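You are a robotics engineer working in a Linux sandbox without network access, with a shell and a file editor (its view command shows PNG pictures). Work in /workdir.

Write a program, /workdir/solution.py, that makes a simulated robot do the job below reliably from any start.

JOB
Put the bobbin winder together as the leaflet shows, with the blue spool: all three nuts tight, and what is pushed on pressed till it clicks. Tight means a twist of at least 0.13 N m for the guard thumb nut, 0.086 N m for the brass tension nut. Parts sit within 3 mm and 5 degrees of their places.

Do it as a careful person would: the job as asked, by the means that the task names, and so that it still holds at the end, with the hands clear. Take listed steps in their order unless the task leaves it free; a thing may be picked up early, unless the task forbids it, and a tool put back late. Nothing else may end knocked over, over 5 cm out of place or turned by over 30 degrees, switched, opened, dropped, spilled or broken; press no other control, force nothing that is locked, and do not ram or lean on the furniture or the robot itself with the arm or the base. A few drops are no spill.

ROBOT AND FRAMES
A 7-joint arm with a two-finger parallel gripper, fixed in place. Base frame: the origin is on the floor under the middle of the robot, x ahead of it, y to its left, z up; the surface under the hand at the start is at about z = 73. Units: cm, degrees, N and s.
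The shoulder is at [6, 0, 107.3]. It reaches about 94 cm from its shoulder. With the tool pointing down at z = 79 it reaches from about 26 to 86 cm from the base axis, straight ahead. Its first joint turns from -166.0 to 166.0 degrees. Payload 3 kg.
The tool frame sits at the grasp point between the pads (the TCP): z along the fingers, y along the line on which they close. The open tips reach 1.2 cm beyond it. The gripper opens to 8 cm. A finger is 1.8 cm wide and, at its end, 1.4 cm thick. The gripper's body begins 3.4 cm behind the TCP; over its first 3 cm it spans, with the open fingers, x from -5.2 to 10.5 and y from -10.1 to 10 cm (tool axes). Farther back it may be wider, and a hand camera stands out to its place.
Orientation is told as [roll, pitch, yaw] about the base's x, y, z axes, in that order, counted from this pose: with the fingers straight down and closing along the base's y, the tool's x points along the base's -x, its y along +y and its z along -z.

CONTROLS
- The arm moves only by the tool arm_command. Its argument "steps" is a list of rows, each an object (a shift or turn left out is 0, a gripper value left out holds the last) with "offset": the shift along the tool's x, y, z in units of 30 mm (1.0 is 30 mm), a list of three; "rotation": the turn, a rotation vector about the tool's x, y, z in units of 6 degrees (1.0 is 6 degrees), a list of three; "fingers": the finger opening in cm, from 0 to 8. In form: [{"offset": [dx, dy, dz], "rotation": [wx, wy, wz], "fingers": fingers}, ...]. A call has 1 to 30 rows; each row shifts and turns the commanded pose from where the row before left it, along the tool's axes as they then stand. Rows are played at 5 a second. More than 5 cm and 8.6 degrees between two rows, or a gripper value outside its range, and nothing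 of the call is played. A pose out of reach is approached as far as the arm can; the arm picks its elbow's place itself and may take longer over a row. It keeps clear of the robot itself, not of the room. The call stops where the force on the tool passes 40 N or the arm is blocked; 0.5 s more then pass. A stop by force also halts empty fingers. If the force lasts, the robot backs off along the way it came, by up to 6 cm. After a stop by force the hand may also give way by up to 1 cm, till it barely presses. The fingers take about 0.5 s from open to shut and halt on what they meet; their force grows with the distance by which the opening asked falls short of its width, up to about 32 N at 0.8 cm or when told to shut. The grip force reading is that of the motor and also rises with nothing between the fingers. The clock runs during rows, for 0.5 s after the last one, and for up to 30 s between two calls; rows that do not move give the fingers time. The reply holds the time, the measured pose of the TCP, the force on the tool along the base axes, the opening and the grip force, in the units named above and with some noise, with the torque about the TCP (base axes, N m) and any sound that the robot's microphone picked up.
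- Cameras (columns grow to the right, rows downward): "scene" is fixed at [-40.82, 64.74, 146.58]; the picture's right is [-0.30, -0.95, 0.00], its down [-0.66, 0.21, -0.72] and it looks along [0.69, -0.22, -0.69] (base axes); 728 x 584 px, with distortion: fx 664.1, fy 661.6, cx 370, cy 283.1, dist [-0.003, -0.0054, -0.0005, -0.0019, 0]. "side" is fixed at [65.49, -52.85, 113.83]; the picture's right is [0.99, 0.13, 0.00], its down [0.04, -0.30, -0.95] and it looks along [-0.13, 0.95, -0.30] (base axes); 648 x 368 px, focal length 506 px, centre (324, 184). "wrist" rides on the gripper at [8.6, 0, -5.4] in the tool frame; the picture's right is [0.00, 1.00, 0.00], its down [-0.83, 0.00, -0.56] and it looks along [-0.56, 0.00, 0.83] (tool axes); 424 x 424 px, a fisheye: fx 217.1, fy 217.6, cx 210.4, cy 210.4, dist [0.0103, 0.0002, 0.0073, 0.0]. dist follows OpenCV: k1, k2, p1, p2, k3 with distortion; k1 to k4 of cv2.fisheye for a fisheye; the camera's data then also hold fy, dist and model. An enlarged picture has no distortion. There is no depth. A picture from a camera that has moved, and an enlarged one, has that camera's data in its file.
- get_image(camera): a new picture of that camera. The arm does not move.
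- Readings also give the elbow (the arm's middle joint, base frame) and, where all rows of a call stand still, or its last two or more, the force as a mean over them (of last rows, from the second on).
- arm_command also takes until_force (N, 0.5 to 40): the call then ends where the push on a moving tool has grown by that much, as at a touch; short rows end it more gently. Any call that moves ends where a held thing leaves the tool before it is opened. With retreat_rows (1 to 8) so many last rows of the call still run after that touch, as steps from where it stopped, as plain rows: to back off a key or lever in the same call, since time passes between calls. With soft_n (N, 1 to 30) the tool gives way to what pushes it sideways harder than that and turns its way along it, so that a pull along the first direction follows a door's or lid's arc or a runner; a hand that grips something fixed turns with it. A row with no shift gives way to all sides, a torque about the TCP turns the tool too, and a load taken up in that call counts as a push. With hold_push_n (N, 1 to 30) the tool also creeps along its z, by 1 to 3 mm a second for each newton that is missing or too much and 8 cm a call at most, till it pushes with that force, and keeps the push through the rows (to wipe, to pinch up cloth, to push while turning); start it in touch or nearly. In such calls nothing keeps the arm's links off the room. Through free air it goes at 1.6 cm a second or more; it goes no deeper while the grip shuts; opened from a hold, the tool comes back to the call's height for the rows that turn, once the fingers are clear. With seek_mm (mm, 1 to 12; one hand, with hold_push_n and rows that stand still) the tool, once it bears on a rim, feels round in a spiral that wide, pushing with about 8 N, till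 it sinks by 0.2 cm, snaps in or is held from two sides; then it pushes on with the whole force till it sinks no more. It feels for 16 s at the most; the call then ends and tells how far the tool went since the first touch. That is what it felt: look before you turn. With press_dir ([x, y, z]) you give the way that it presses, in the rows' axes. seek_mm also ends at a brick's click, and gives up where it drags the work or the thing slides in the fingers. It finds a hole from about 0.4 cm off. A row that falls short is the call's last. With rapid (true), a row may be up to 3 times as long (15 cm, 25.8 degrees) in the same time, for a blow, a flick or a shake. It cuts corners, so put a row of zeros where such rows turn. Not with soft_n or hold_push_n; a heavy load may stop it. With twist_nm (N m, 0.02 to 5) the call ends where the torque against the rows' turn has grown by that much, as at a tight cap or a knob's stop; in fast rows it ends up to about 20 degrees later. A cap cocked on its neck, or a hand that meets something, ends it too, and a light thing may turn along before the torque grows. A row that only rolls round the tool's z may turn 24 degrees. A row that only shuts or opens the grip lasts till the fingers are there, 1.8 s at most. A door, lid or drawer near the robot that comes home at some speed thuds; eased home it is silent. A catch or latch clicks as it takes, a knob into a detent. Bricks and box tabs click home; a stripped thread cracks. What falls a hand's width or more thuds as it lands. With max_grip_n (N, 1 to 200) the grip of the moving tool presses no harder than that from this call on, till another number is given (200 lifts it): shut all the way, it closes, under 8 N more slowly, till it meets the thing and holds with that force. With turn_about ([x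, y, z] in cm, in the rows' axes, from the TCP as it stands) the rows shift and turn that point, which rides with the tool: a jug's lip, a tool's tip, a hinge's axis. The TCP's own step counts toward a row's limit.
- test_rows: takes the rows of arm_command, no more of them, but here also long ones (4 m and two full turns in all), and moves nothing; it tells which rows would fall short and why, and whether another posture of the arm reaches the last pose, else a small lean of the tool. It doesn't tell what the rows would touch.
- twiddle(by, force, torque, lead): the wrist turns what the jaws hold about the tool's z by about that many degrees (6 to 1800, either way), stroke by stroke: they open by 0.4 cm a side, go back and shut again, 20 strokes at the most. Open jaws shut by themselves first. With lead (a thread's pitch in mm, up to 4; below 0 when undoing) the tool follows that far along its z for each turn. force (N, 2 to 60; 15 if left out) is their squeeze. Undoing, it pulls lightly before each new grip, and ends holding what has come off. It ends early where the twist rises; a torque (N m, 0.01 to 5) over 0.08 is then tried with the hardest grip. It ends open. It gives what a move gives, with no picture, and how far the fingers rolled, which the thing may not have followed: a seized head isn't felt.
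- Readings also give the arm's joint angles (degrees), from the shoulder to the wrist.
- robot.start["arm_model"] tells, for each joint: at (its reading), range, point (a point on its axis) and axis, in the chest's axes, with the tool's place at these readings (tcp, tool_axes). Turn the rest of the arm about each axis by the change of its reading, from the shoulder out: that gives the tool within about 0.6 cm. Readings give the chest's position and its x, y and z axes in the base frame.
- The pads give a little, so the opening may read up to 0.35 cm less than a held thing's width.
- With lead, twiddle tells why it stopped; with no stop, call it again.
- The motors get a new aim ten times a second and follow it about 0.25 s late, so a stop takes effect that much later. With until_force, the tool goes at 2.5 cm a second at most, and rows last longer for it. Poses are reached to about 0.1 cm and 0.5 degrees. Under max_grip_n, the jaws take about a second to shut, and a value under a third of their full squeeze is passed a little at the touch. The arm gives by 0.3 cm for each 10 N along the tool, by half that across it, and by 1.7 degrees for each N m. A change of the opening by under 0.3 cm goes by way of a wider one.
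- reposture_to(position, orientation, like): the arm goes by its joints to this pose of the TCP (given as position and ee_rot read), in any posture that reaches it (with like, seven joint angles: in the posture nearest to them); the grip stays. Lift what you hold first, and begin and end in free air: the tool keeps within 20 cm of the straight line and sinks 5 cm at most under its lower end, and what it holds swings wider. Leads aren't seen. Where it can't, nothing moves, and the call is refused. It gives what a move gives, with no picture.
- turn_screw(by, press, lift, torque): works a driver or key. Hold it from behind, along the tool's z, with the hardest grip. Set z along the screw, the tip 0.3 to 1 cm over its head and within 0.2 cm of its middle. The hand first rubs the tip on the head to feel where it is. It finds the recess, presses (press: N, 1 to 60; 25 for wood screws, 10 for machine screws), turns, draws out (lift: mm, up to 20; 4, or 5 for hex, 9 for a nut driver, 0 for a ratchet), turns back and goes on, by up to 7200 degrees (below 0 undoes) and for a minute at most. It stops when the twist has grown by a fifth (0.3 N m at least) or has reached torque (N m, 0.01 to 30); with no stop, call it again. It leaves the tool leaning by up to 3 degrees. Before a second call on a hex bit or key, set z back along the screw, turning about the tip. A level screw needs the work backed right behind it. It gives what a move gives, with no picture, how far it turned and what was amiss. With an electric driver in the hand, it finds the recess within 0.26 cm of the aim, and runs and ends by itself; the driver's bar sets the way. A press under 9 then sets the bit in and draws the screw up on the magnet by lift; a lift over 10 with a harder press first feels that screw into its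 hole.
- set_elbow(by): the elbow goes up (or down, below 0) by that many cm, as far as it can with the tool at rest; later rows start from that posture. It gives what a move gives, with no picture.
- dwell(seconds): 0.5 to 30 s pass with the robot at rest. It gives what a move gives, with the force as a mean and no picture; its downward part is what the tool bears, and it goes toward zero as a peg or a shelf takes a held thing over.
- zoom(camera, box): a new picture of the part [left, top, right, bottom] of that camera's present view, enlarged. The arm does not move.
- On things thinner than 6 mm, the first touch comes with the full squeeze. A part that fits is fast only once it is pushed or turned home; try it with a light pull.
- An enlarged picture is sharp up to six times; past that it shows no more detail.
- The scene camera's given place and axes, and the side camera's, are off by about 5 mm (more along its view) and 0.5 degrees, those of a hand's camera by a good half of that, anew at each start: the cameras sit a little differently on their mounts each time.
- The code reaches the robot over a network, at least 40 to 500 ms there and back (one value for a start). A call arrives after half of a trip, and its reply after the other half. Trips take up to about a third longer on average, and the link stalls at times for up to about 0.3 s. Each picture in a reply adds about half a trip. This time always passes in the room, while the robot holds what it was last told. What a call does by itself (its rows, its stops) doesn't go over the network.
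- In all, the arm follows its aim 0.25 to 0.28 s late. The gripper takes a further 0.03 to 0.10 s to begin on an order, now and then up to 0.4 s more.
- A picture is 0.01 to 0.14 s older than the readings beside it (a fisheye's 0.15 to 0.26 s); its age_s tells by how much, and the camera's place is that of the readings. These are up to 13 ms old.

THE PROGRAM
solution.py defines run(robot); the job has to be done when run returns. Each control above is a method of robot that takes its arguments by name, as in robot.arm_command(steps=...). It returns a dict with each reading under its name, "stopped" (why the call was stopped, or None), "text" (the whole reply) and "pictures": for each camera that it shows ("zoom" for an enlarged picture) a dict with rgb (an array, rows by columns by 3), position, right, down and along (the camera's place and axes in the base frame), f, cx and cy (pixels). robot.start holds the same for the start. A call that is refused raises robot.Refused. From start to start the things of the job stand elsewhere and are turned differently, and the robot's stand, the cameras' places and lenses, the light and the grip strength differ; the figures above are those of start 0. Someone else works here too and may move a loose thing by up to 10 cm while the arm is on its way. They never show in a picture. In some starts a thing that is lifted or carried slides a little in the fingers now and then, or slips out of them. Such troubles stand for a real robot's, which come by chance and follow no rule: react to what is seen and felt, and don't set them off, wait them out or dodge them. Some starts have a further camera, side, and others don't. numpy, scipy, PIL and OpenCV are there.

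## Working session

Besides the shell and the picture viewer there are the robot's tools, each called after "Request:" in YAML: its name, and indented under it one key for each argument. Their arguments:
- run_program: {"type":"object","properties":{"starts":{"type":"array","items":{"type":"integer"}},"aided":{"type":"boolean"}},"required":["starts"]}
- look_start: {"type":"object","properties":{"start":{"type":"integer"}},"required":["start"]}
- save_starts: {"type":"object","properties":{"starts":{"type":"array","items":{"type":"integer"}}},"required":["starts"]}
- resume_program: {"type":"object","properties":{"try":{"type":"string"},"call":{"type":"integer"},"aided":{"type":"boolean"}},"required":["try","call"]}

Start 0 reads:
t: 0.0
position: [24.6, 49.5, 108.48]
ee_rot: [0.0, 0.0, 0.0]
ft_force: [-0.6, -0.1, -0.3]
wrist_torque: [-0.03, -0.02, -0.02]
finger_gap: 8.0
grip_force: 0.1
joint angles: [68.2, -3.8, 1.2, 120.9, 0.1, 62.8, 69.3]
elbow: [8.19, 5.87, 139.43]
chest position: [0.01, -0.01, 107.3]
chest axes: [[1.0, 0.0, 0.0], [0.0, 1.0, 0.0], [0.0, 0.0, 1.0]]
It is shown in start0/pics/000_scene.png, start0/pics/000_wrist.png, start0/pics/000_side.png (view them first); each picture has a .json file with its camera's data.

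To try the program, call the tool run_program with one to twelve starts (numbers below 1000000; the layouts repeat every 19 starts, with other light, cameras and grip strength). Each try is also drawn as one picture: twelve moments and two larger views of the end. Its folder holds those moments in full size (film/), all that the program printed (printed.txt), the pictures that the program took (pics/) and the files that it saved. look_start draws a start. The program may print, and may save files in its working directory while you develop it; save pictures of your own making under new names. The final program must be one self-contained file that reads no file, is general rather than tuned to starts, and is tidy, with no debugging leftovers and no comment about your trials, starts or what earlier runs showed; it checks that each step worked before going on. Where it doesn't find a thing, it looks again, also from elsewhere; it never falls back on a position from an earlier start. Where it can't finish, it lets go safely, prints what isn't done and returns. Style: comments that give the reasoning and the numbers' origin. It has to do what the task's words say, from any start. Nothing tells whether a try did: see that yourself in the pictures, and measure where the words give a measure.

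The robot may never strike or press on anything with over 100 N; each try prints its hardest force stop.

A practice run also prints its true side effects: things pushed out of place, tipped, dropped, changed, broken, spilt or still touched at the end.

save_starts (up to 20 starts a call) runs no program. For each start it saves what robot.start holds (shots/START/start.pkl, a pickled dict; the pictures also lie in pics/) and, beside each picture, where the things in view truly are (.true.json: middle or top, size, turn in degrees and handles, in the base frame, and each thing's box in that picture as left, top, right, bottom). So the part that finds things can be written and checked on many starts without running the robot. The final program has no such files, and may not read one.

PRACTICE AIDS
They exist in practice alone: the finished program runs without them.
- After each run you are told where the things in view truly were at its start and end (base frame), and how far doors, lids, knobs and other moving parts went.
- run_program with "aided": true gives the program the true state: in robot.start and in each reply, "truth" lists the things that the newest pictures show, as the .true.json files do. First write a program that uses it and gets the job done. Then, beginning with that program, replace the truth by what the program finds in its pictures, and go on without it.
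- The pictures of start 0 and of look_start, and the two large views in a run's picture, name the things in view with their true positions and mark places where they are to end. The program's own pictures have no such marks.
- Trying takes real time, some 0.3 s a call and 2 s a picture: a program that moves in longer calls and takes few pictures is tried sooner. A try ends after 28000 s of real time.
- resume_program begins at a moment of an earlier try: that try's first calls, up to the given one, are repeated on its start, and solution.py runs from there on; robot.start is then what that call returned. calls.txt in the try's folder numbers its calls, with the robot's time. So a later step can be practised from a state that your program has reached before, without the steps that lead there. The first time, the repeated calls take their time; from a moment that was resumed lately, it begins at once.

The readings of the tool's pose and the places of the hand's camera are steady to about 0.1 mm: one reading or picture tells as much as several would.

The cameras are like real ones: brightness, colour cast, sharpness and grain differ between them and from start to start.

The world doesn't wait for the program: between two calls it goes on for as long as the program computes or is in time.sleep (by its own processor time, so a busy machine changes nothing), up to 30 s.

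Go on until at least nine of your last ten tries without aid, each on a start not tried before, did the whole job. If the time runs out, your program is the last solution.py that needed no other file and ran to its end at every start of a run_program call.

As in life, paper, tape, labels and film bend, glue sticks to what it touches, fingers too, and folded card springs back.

```bash
cd /workdir; ls -laR . | head -50; cat start0/pics/*.json; nproc; free -g; python3 -V
```

```text
.:
total 16
drwxr-xr-x  4 agent agent 4096 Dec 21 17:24 .
drwxr-xr-x 22 root  root  4096 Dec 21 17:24 ..
drwxr-xr-x  2 agent agent 4096 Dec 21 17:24 pics
drwxr-xr-x  3 agent agent 4096 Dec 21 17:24 start0

./pics:
total 8
drwxr-xr-x 2 agent agent 4096 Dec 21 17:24 .
drwxr-xr-x 4 agent agent 4096 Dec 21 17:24 ..

./start0:
total 12
drwxr-xr-x 3 agent agent 4096 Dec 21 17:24 .
drwxr-xr-x 4 agent agent 4096 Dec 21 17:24 ..
drwxr-xr-x 2 agent agent 4096 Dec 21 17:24 pics

./start0/pics:
total 1184
drwxr-xr-x 2 agent agent   4096 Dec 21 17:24 .
drwxr-xr-x 3 agent agent   4096 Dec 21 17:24 ..
-rw-r--r-- 1 agent agent    277 Jan  1  1970 000_scene.json
-rw-r--r-- 1 agent agent 588926 Jan  1  1970 000_scene.png
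-rw-r--r-- 1 agent agent    195 Jan  1  1970 000_side.json
-rw-r--r-- 1 agent agent 354223 Jan  1  1970 000_side.png
-rw-r--r-- 1 agent agent    264 Jan  1  1970 000_wrist.json
-rw-r--r-- 1 agent agent 243078 Jan  1  1970 000_wrist.png
{"position": [-40.82, 64.74, 146.58], "right": [-0.2981, -0.9545, 0.0], "down": [-0.6605, 0.2062, -0.722], "along": [0.6891, -0.2152, -0.6919], "f": 664.1, "cx": 370.0, "cy": 283.1, "fy": 661.6, "dist": [-0.003, -0.0054, -0.0005, -0.0019, 0], "model": "radial", "age_s": 0.084}{"position": [65.49, -52.85, 113.83], "right": [0.9911, 0.1333, 0.0], "down": [0.0398, -0.2956, -0.9545], "along": [-0.1273, 0.946, -0.2983], "f": 505.5, "cx": 324.0, "cy": 184.0, "age_s": 0.054}{"position": [16.01, 49.52, 113.95], "right": [0.0025, 1.0, -0.0009], "down": [0.8272, -0.0015, 0.562], "along": [0.562, -0.0021, -0.8272], "f": 217.1, "cx": 210.4, "cy": 210.4, "fy": 217.6, "dist": [0.0103, 0.0002, 0.0073, 0.0], "model": "fisheye", "age_s": 0.24}2
               total        used        free      shared  buff/cache   available
Mem:               3           0           3           0           0           3
Swap:              0           0           0
Python 3.13.15
```

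View /workdir/start0/pics/000_scene.png

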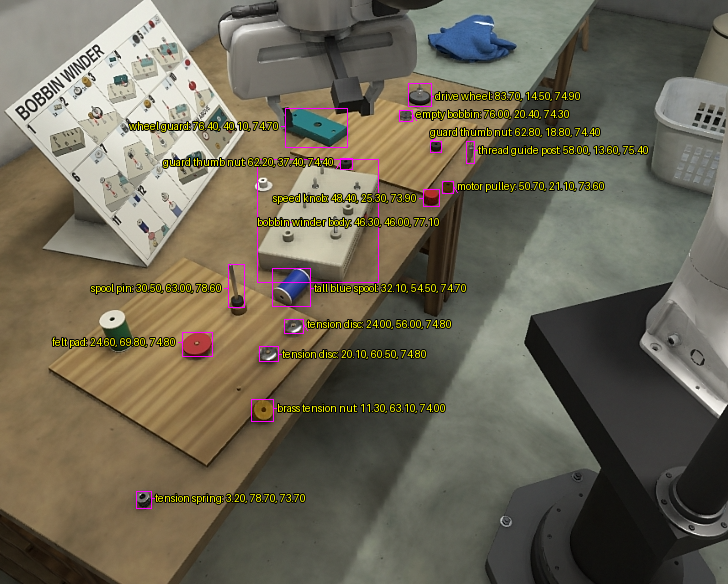

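View /workdir/start0/pics/000_wrist.png

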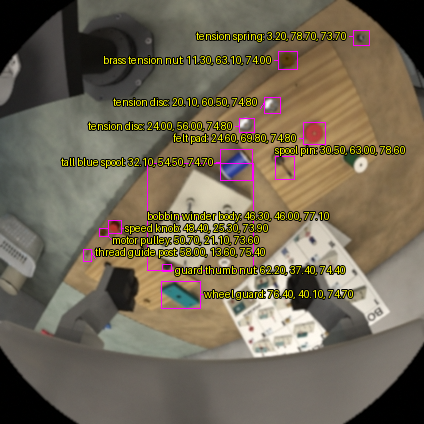

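View /workdir/start0/pics/000_side.png

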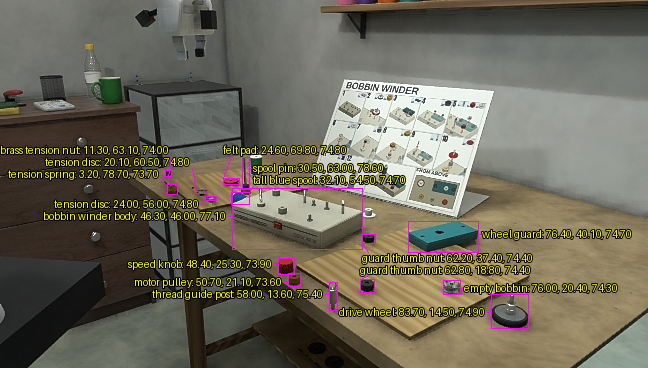

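Request:
save_starts:
  starts: [0,1,2,3,4,5,6,7,8,9,10,11,12,13,14,15,16,17,18]

```text
shots/0: start.pkl, pics/000_scene.true.json, pics/000_wrist.true.json, pics/000_side.true.json
shots/1: start.pkl, pics/000_scene.true.json, pics/000_wrist.true.json, pics/000_side.true.json
shots/2: start.pkl, pics/000_scene.true.json, pics/000_wrist.true.json, pics/000_side.true.json
shots/3: start.pkl, pics/000_scene.true.json, pics/000_wrist.true.json, pics/000_side.true.json
shots/4: start.pkl, pics/000_scene.true.json, pics/000_wrist.true.json, pics/000_side.true.json
shots/5: start.pkl, pics/000_scene.true.json, pics/000_wrist.true.json, pics/000_side.true.json
shots/6: start.pkl, pics/000_scene.true.json, pics/000_wrist.true.json, pics/000_side.true.json
shots/7: start.pkl, pics/000_scene.true.json, pics/000_wrist.true.json, pics/000_side.true.json
shots/8: start.pkl, pics/000_scene.true.json, pics/000_wrist.true.json, pics/000_side.true.json
shots/9: start.pkl, pics/000_scene.true.json, pics/000_wrist.true.json, pics/000_side.true.json
shots/10: start.pkl, pics/000_scene.true.json, pics/000_wrist.true.json, pics/000_side.true.json
shots/11: start.pkl, pics/000_scene.true.json, pics/000_wrist.true.json, pics/000_side.true.json
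shots/12: start.pkl, pics/000_scene.true.json, pics/000_wrist.true.json, pics/000_side.true.json
shots/13: start.pkl, pics/000_scene.true.json, pics/000_wrist.true.json, pics/000_side.true.json
shots/14: start.pkl, pics/000_scene.true.json, pics/000_wrist.true.json, pics/000_side.true.json
shots/15: start.pkl, pics/000_scene.true.json, pics/000_wrist.true.json, pics/000_side.true.json
shots/16: start.pkl, pics/000_scene.true.json, pics/000_wrist.true.json, pics/000_side.true.json
shots/17: start.pkl, pics/000_scene.true.json, pics/000_wrist.true.json, pics/000_side.true.json
shots/18: start.pkl, pics/000_scene.true.json, pics/000_wrist.true.json, pics/000_side.true.json
```

```bash
cd /workdir; ls -R shots | head -40; cat shots/0/pics/*scene*.true.json; python3 -c "
import pickle
d=pickle.load(open('shots/0/start.pkl','rb'))
for k,v in d.items():
    if k!='pictures': print(k,':',v)
for k,v in d['pictures'].items():
    print(k,{a:(b if a!='rgb' else b.shape) for a,b in v.items()})
"; pip list 2>/dev/null
```

```text
shots:
0
1
10
11
12
13
14
15
16
17
18
2
3
4
5
6
7
8
9

shots/0:
pics
start.pkl

shots/0/pics:
000_scene.json
000_scene.png
000_scene.true.json
000_side.json
000_side.png
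000_side.true.json
000_wrist.json
000_wrist.png
000_wrist.true.json

shots/1:
pics
start.pkl

{"time_s": 0.0, "things": [{"name": "bobbin winder body", "centre": [46.3, 46.0, 77.1], "size": [25.0, 14.0, 8.2], "yaw": -31.0, "tilt": 0, "foot_top_z": [73.0, 81.2], "box": [257, 159, 378, 282]}, {"name": "drive wheel", "centre": [83.7, 14.5, 74.9], "size": [5.0, 5.0, 3.9], "yaw": -79.0, "tilt": 0, "foot_top_z": [73.0, 76.9], "box": [408, 83, 431, 106]}, {"name": "wheel guard", "centre": [76.4, 40.1, 74.7], "size": [12.6, 5.8, 1.9], "yaw": -144.0, "tilt": 0, "foot_top_z": [73.8, 75.7], "box": [285, 108, 347, 147]}, {"name": "tension disc", "centre": [24.0, 56.0, 74.8], "size": [2.6, 2.6, 0.4], "yaw": -49.0, "tilt": 0, "foot_top_z": [74.6, 75.0], "box": [284, 319, 303, 333]}, {"name": "tension disc", "centre": [20.1, 60.5, 74.8], "size": [2.6, 2.6, 0.4], "yaw": -49.0, "tilt": 0, "foot_top_z": [74.6, 75.0], "box": [259, 346, 278, 361]}, {"name": "tension spring", "centre": [3.2, 78.7, 73.7], "size": [1.5, 1.5, 1.4], "yaw": -179.0, "tilt": 0, "foot_top_z": [73.0, 74.4], "box": [136, 491, 151, 508]}, {"name": "felt pad", "centre": [24.6, 69.8, 74.8], "size": [4.0, 4.0, 0.4], "yaw": -49.0, "tilt": 0, "foot_top_z": [74.6, 75.0], "box": [182, 332, 212, 356]}, {"name": "tall blue spool", "centre": [32.1, 54.5, 74.7], "size": [3.4, 3.4, 5.2], "yaw": -138.0, "tilt": 90, "foot_top_z": [72.4, 77.0], "box": [272, 268, 310, 306]}, {"name": "motor pulley", "centre": [50.7, 21.1, 73.6], "size": [2.0, 2.0, 1.2], "yaw": 162.0, "tilt": 0, "foot_top_z": [73.0, 74.2], "box": [442, 181, 453, 193]}, {"name": "guard thumb nut", "centre": [62.2, 37.4, 74.4], "size": [2.2, 2.2, 1.3], "yaw": -87.0, "tilt": 0, "foot_top_z": [73.8, 75.1], "box": [340, 158, 352, 169]}, {"name": "guard thumb nut", "centre":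 [62.8, 18.8, 74.4], "size": [2.2, 2.2, 1.3], "yaw": -62.0, "tilt": 0, "foot_top_z": [73.8, 75.1], "box": [430, 141, 441, 152]}, {"name": "empty bobbin", "centre": [76.0, 20.4, 74.3], "size": [2.5, 2.5, 1.1], "yaw": 70.0, "tilt": 0, "foot_top_z": [73.8, 74.9], "box": [399, 110, 412, 121]}, {"name": "speed knob", "centre": [48.4, 25.3, 73.9], "size": [2.8, 2.8, 1.8], "yaw": -116.0, "tilt": 0, "foot_top_z": [73.0, 74.8], "box": [423, 189, 439, 206]}, {"name": "thread guide post", "centre": [58.0, 13.6, 75.4], "size": [1.2, 1.2, 4.7], "yaw": 7.0, "tilt": 0, "foot_top_z": [73.0, 77.7], "box": [466, 141, 474, 163]}, {"name": "brass tension nut", "centre": [11.3, 63.1, 74.0], "size": [2.6, 2.6, 1.3], "yaw": -176.0, "tilt": 33, "foot_top_z": [72.5, 75.5], "box": [251, 399, 273, 421]}, {"name": "spool pin", "centre": [30.5, 63.0, 78.6], "size": [1.8, 1.8, 9.2], "yaw": -49.0, "tilt": 0, "foot_top_z": [74.0, 83.2], "box": [228, 264, 244, 307]}]}stopped : None
text : t: 0.0
position: [24.6, 49.5, 108.48]
ee_rot: [0.0, 0.0, 0.0]
ft_force: [-0.6, -0.1, -0.3]
wrist_torque: [-0.03, -0.02, -0.02]
finger_gap: 8.0
grip_force: 0.1
joint angles: [68.2, -3.8, 1.2, 120.9, 0.1, 62.8, 69.3]
elbow: [8.19, 5.87, 139.43]
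chest position: [0.01, -0.01, 107.3]
chest axes: [[1.0, 0.0, 0.0], [0.0, 1.0, 0.0], [0.0, 0.0, 1.0]]
t : 0.0
position : [24.6, 49.5, 108.48]
ee_rot : [0.0, 0.0, 0.0]
ft_force : [-0.6, -0.1, -0.3]
wrist_torque : [-0.03, -0.02, -0.02]
finger_gap : 8.0
grip_force : 0.1
joint angles : [68.2, -3.8, 1.2, 120.9, 0.1, 62.8, 69.3]
elbow : [8.19, 5.87, 139.43]
chest position : [0.01, -0.01, 107.3]
chest axes : [[1.0, 0.0, 0.0], [0.0, 1.0, 0.0], [0.0, 0.0, 1.0]]
arm_model : {'at': [68.16, -3.77, 1.21, 120.94, 0.09, 62.83, 69.32], 'range': [[-164.0, 164.0], [-99.0, 99.0], [-164.0, 164.0], [6.0, 174.0], [-164.0, 164.0], [-33.0, 179.0], [-209.0, 119.0]], 'point': [[6.0, 0.0, 0.0], [6.0, 0.0, 0.0], [5.23, -1.93, 31.53], [8.13, 5.77, 32.07], [21.51, 41.26, 21.88], [21.51, 41.26, 21.88], [24.62, 49.5, 11.18]], 'axis': [[0.0, 0.0, 1.0], [-0.9282, 0.372, 0.0], [-0.0245, -0.0611, 0.9978], [-0.9358, 0.3525, -0.0014], [0.3142, 0.8323, -0.4566], [-0.9356, 0.3531, -0.0001], [0.0001, 0.0, -1.0]], 'slides': [False, False, False, False, False, False, False], 'tcp': [24.62, 49.5, 1.18], 'tool_axes': [[-1.0, -0.0001, -0.0001], [-0.0001, 1.0, 0.0], [0.0001, 0.0, -1.0]]}
scene {'position': array([-40.82,  64.74, 146.58]), 'right': array([-0.2981, -0.9545,  0.    ]), 'down': array([-0.6605,  0.2062, -0.722 ]), 'along': array([ 0.6891, -0.2152, -0.6919]), 'f': 664.1, 'cx': 370.0, 'cy': 283.1, 'fy': 661.6, 'dist': array([-0.003 , -0.0054, -0.0005, -0.0019,  0.    ]), 'model': 'radial', 'age_s': 0.084, 'rgb': (584, 728, 3)}
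wrist {'position': array([ 16.01,  49.52, 113.95]), 'right': array([ 2.5e-03,  1.0e+00, -9.0e-04]), 'down': array([ 0.8272, -0.0015,  0.562 ]), 'along': array([ 0.562 , -0.0021, -0.8272]), 'f': 217.1, 'cx': 210.4, 'cy': 210.4, 'fy': 217.6, 'dist': array([0.0103, 0.0002, 0.0073, 0.    ]), 'model': 'fisheye', 'age_s': 0.24, 'rgb': (424, 424, 3)}
side {'position': array([ 65.49, -52.85, 113.83]), 'right': array([0.9911, 0.1333, 0.    ]), 'down': array([ 0.0398, -0.2956, -0.9545]), 'along': array([-0.1273,  0.946 , -0.2983]), 'f': 505.5, 'cx': 324.0, 'cy': 184.0, 'age_s': 0.054, 'rgb': (368, 648, 3)}
```

Request:
run_program:
  starts: [0]

```text
start 0: the program ran to its end; ended at 7 s after 9 calls; force stops 0; side effects: none; picture: runs/002_start0/film.png
truly, at the start (base frame, cm): bobbin winder body middle [46.3, 46.0, 77.1], turned -31.0 degrees; drive wheel middle [83.7, 14.5, 74.9], turned -79.0 degrees; wheel guard middle [76.4, 40.1, 74.7], turned -144.0 degrees; tension disc middle [24.0, 56.0, 74.8], turned -49.0 degrees; tension disc middle [20.1, 60.5, 74.8], turned -49.0 degrees; tension spring middle [3.2, 78.7, 73.7], turned -179.0 degrees; felt pad middle [24.6, 69.8, 74.8], turned -49.0 degrees; tall blue spool middle [32.1, 54.5, 74.7], turned -138.0 degrees; motor pulley middle [50.7, 21.1, 73.6], turned 162.0 degrees; guard thumb nut middle [62.2, 37.4, 74.4], turned -87.0 degrees; guard thumb nut middle [62.8, 18.8, 74.4], turned -62.0 degrees; empty bobbin middle [76.0, 20.4, 74.3], turned 70.0 degrees; speed knob middle [48.4, 25.3, 73.9], turned -116.0 degrees; thread guide post middle [58.0, 13.6, 75.4], turned 7.0 degrees; brass tension nut middle [11.3, 63.1, 74.0], turned -176.0 degrees; spool pin middle [30.5, 63.0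, 78.6], turned -49.0 degrees
truly, at the end (base frame, cm): bobbin winder body middle [46.3, 46.0, 77.1], turned -31.0 degrees; drive wheel middle [83.7, 14.5, 74.9], turned -79.0 degrees; wheel guard middle [76.4, 40.1, 74.7], turned -144.0 degrees; tension disc middle [24.0, 56.0, 74.8], turned -49.0 degrees; tension disc middle [20.1, 60.5, 74.8], turned -49.0 degrees; tension spring middle [3.2, 78.7, 73.7], turned -179.0 degrees; felt pad middle [24.6, 69.8, 74.8], turned -49.0 degrees; tall blue spool middle [32.1, 54.5, 74.7], turned -138.0 degrees; motor pulley middle [50.7, 21.1, 73.6], turned 162.0 degrees; guard thumb nut middle [62.2, 37.4, 74.4], turned -87.0 degrees; guard thumb nut middle [62.8, 18.8, 74.4], turned -62.0 degrees; empty bobbin middle [76.0, 20.4, 74.3], turned 70.0 degrees; speed knob middle [48.4, 25.3, 73.9], turned -116.0 degrees; thread guide post middle [58.0, 13.6, 75.4], turned 7.0 degrees; brass tension nut middle [11.3, 63.1, 74.0], turned -176.0 degrees; spool pin middle [30.5, 63.0, 78.6], turned -49.0 degrees
: array([ 65.49, -52.85, 113.83]), 'right': array([0.9911, 0.1333, 0.    ]), 'down': array([ 0.0398, -0.2956, -0.9545]), 'along': array([-0.1273,  0.946 , -0.2983]), 'f': 2862.1, 'cx': 35.3, 'cy': 560.5, 'age_s': 0.078, 'rgb': (368, 648, 3)} None
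5.66 times; it has an f, cx and cy of its own
leaf2 {'position': array([ 65.49, -52.85, 113.83]), 'right': array([0.9911, 0.1333, 0.    ]), 'down': array([ 0.0398, -0.2956, -0.9545]), 'along': array([-0.1273,  0.946 , -0.2983]), 'f': 2862.1, 'cx': -389.4, 'cy': 532.2, 'age_s': 0.062, 'rgb': (368, 648, 3)} None
5.66 times; it has an f, cx and cy of its own
leaf3 {'position': array([ 65.49, -52.85, 113.83]), 'right': array([0.9911, 0.1333, 0.    ]), 'down': array([ 0.0398, -0.2956, -0.9545]), 'along': array([-0.1273,  0.946 , -0.2983]), 'f': 2862.1, 'cx': 120.2, 'cy': 277.4, 'age_s': 0.056, 'rgb': (368, 648, 3)} None
5.66 times; it has an f, cx and cy of its own
leaf4 {'position': array([ 65.49, -52.85, 113.83]), 'right': array([0.9911, 0.1333, 0.    ]), 'down': array([ 0.0398, -0.2956, -0.9545]), 'along': array([-0.1273,  0.946 , -0.2983]), 'f': 2862.1, 'cx': -304.4, 'cy': 192.5, 'age_s': 0.06, 'rgb': (368, 648, 3)} None
5.66 times; it has an f, cx and cy of its own
body_side {'position': array([ 65.49, -52.85, 113.83]), 'right': array([0.9911, 0.1333, 0.    ]), 'down': array([ 0.0398, -0.2956, -0.9545]), 'along': array([-0.1273,  0.946 , -0.2983]), 'f': 2259.2, 'cx': 442.4, 'cy': 23.1, 'age_s': 0.101, 'rgb': (368, 648, 3)} None
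4.47 times; it has an f, cx and cy of its own
body_scene {'position': array([-40.82,  64.74, 146.58]), 'right': array([-0.2981, -0.9545,  0.    ]), 'down': array([-0.6605,  0.2062, -0.722 ]), 'along': array([ 0.6891, -0.2152, -0.6919]), 'f': 2745.3, 'cx': 570.2, 'cy': 552.2, 'age_s': 0.095, 'rgb': (581, 728, 3)} None
4.13 times; it has an f, cx and cy of its own
leaf_scene {'position': array([-40.82,  64.74, 146.58]), 'right': array([-0.2981, -0.9545,  0.    ]), 'down': array([-0.6605,  0.2062, -0.722 ]), 'along': array([ 0.6891, -0.2152, -0.6919]), 'f': 1423.8, 'cx': 821.3, 'cy': 609.0, 'age_s': 0.103, 'rgb': (581, 728, 3)} None
2.14 times; it has an f, cx and cy of its own
body_wrist {'position': array([ 16.01,  49.52, 113.95]), 'right': array([ 2.4e-03,  1.0e+00, -9.0e-04]), 'down': array([ 0.8272, -0.0015,  0.562 ]), 'along': array([ 0.562 , -0.0021, -0.8272]), 'f': 663.3, 'cx': 230.4, 'cy': 195.9, 'age_s': 0.229, 'rgb': (424, 424, 3)} None
3.06 times; it has an f, cx and cy of its own
```

```bash
cd /workdir; ls -R runs | head -60; cat runs/002_start0/calls.txt; head -5 runs/002_start0/printed.txt
```

```text
runs:
002_start0

runs/002_start0:
body_scene.png
body_side.png
body_wrist.png
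calls.txt
film
film.png
leaf.png
leaf1.png
leaf2.png
leaf3.png
leaf4.png
leaf_scene.png
pics
printed.txt
solution.py

runs/002_start0/film:
00_0s.png
01_0s.png
02_0s.png
03_6s.png
04_6s.png
05_6s.png
06_6s.png
07_6s.png
08_6s.png
09_7s.png
10_7s.png
11_7s.png

runs/002_start0/pics:
000_scene.json
000_scene.png
000_side.json
000_side.png
000_wrist.json
000_wrist.png
001_zoom.json
001_zoom.png
002_zoom.json
002_zoom.png
003_zoom.json
003_zoom.png
004_zoom.json
004_zoom.png
005_zoom.json
005_zoom.png
006_zoom.json
006_zoom.png
007_zoom.json
007_zoom.png
008_zoom.json
008_zoom.png
010_zoom.json
010_zoom.png
1 0.2 s zoom
2 1.0 s zoom
3 1.7 s zoom
4 2.4 s zoom
5 3.1 s zoom
6 3.9 s zoom
7 4.6 s zoom
8 5.4 s zoom
9 6.2 s zoom
leaf {'position': array([ 65.49, -52.85, 113.83]), 'right': array([0.9911, 0.1333, 0.    ]), 'down': array([ 0.0398, -0.2956, -0.9545]), 'along': array([-0.1273,  0.946 , -0.2983]), 'f': 1200.2, 'cx': 131.7, 'cy': 270.7, 'age_s': 0.093, 'rgb': (368, 648, 3)} None
2.37 times; it has an f, cx and cy of its own
leaf1 {'position': array([ 65.49, -52.85, 113.83]), 'right': array([0.9911, 0.1333, 0.    ]), 'down': array([ 0.0398, -0.2956, -0.9545]), 'along': array([-0.1273,  0.946 , -0.2983]), 'f': 2862.1, 'cx': 35.3, 'cy': 560.5, 'age_s': 0.078, 'rgb': (368, 648, 3)} None
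5.66 times; it has an f, cx and cy of its own
leaf2 {'position': array([ 65.49, -52.85, 113.83]), 'right': array([0.9911, 0.1333, 0.    ]), 'down': array([ 0.0398, -0.2956, -0.9545]), 'along': array([-0.1273,  0.946 , -0.2983]), 'f': 2862.1, 'cx': -389.4, 'cy': 532.2, 'age_s': 0.062, 'rgb': (368, 648, 3)} None
```

```bash
cd /workdir/runs/002_start0; python3 -c "
from PIL import Image
ims=[Image.open(f'leaf{i}.png') for i in (1,2,3,4)]
W=Image.new('RGB',(1296,736))
for i,m in enumerate(ims): W.paste(m,((i%2)*648,(i//2)*368))
W=W.resize((1944,1104),Image.LANCZOS);W.save('/tmp/l.png')
"
```

```text
(no output)
```

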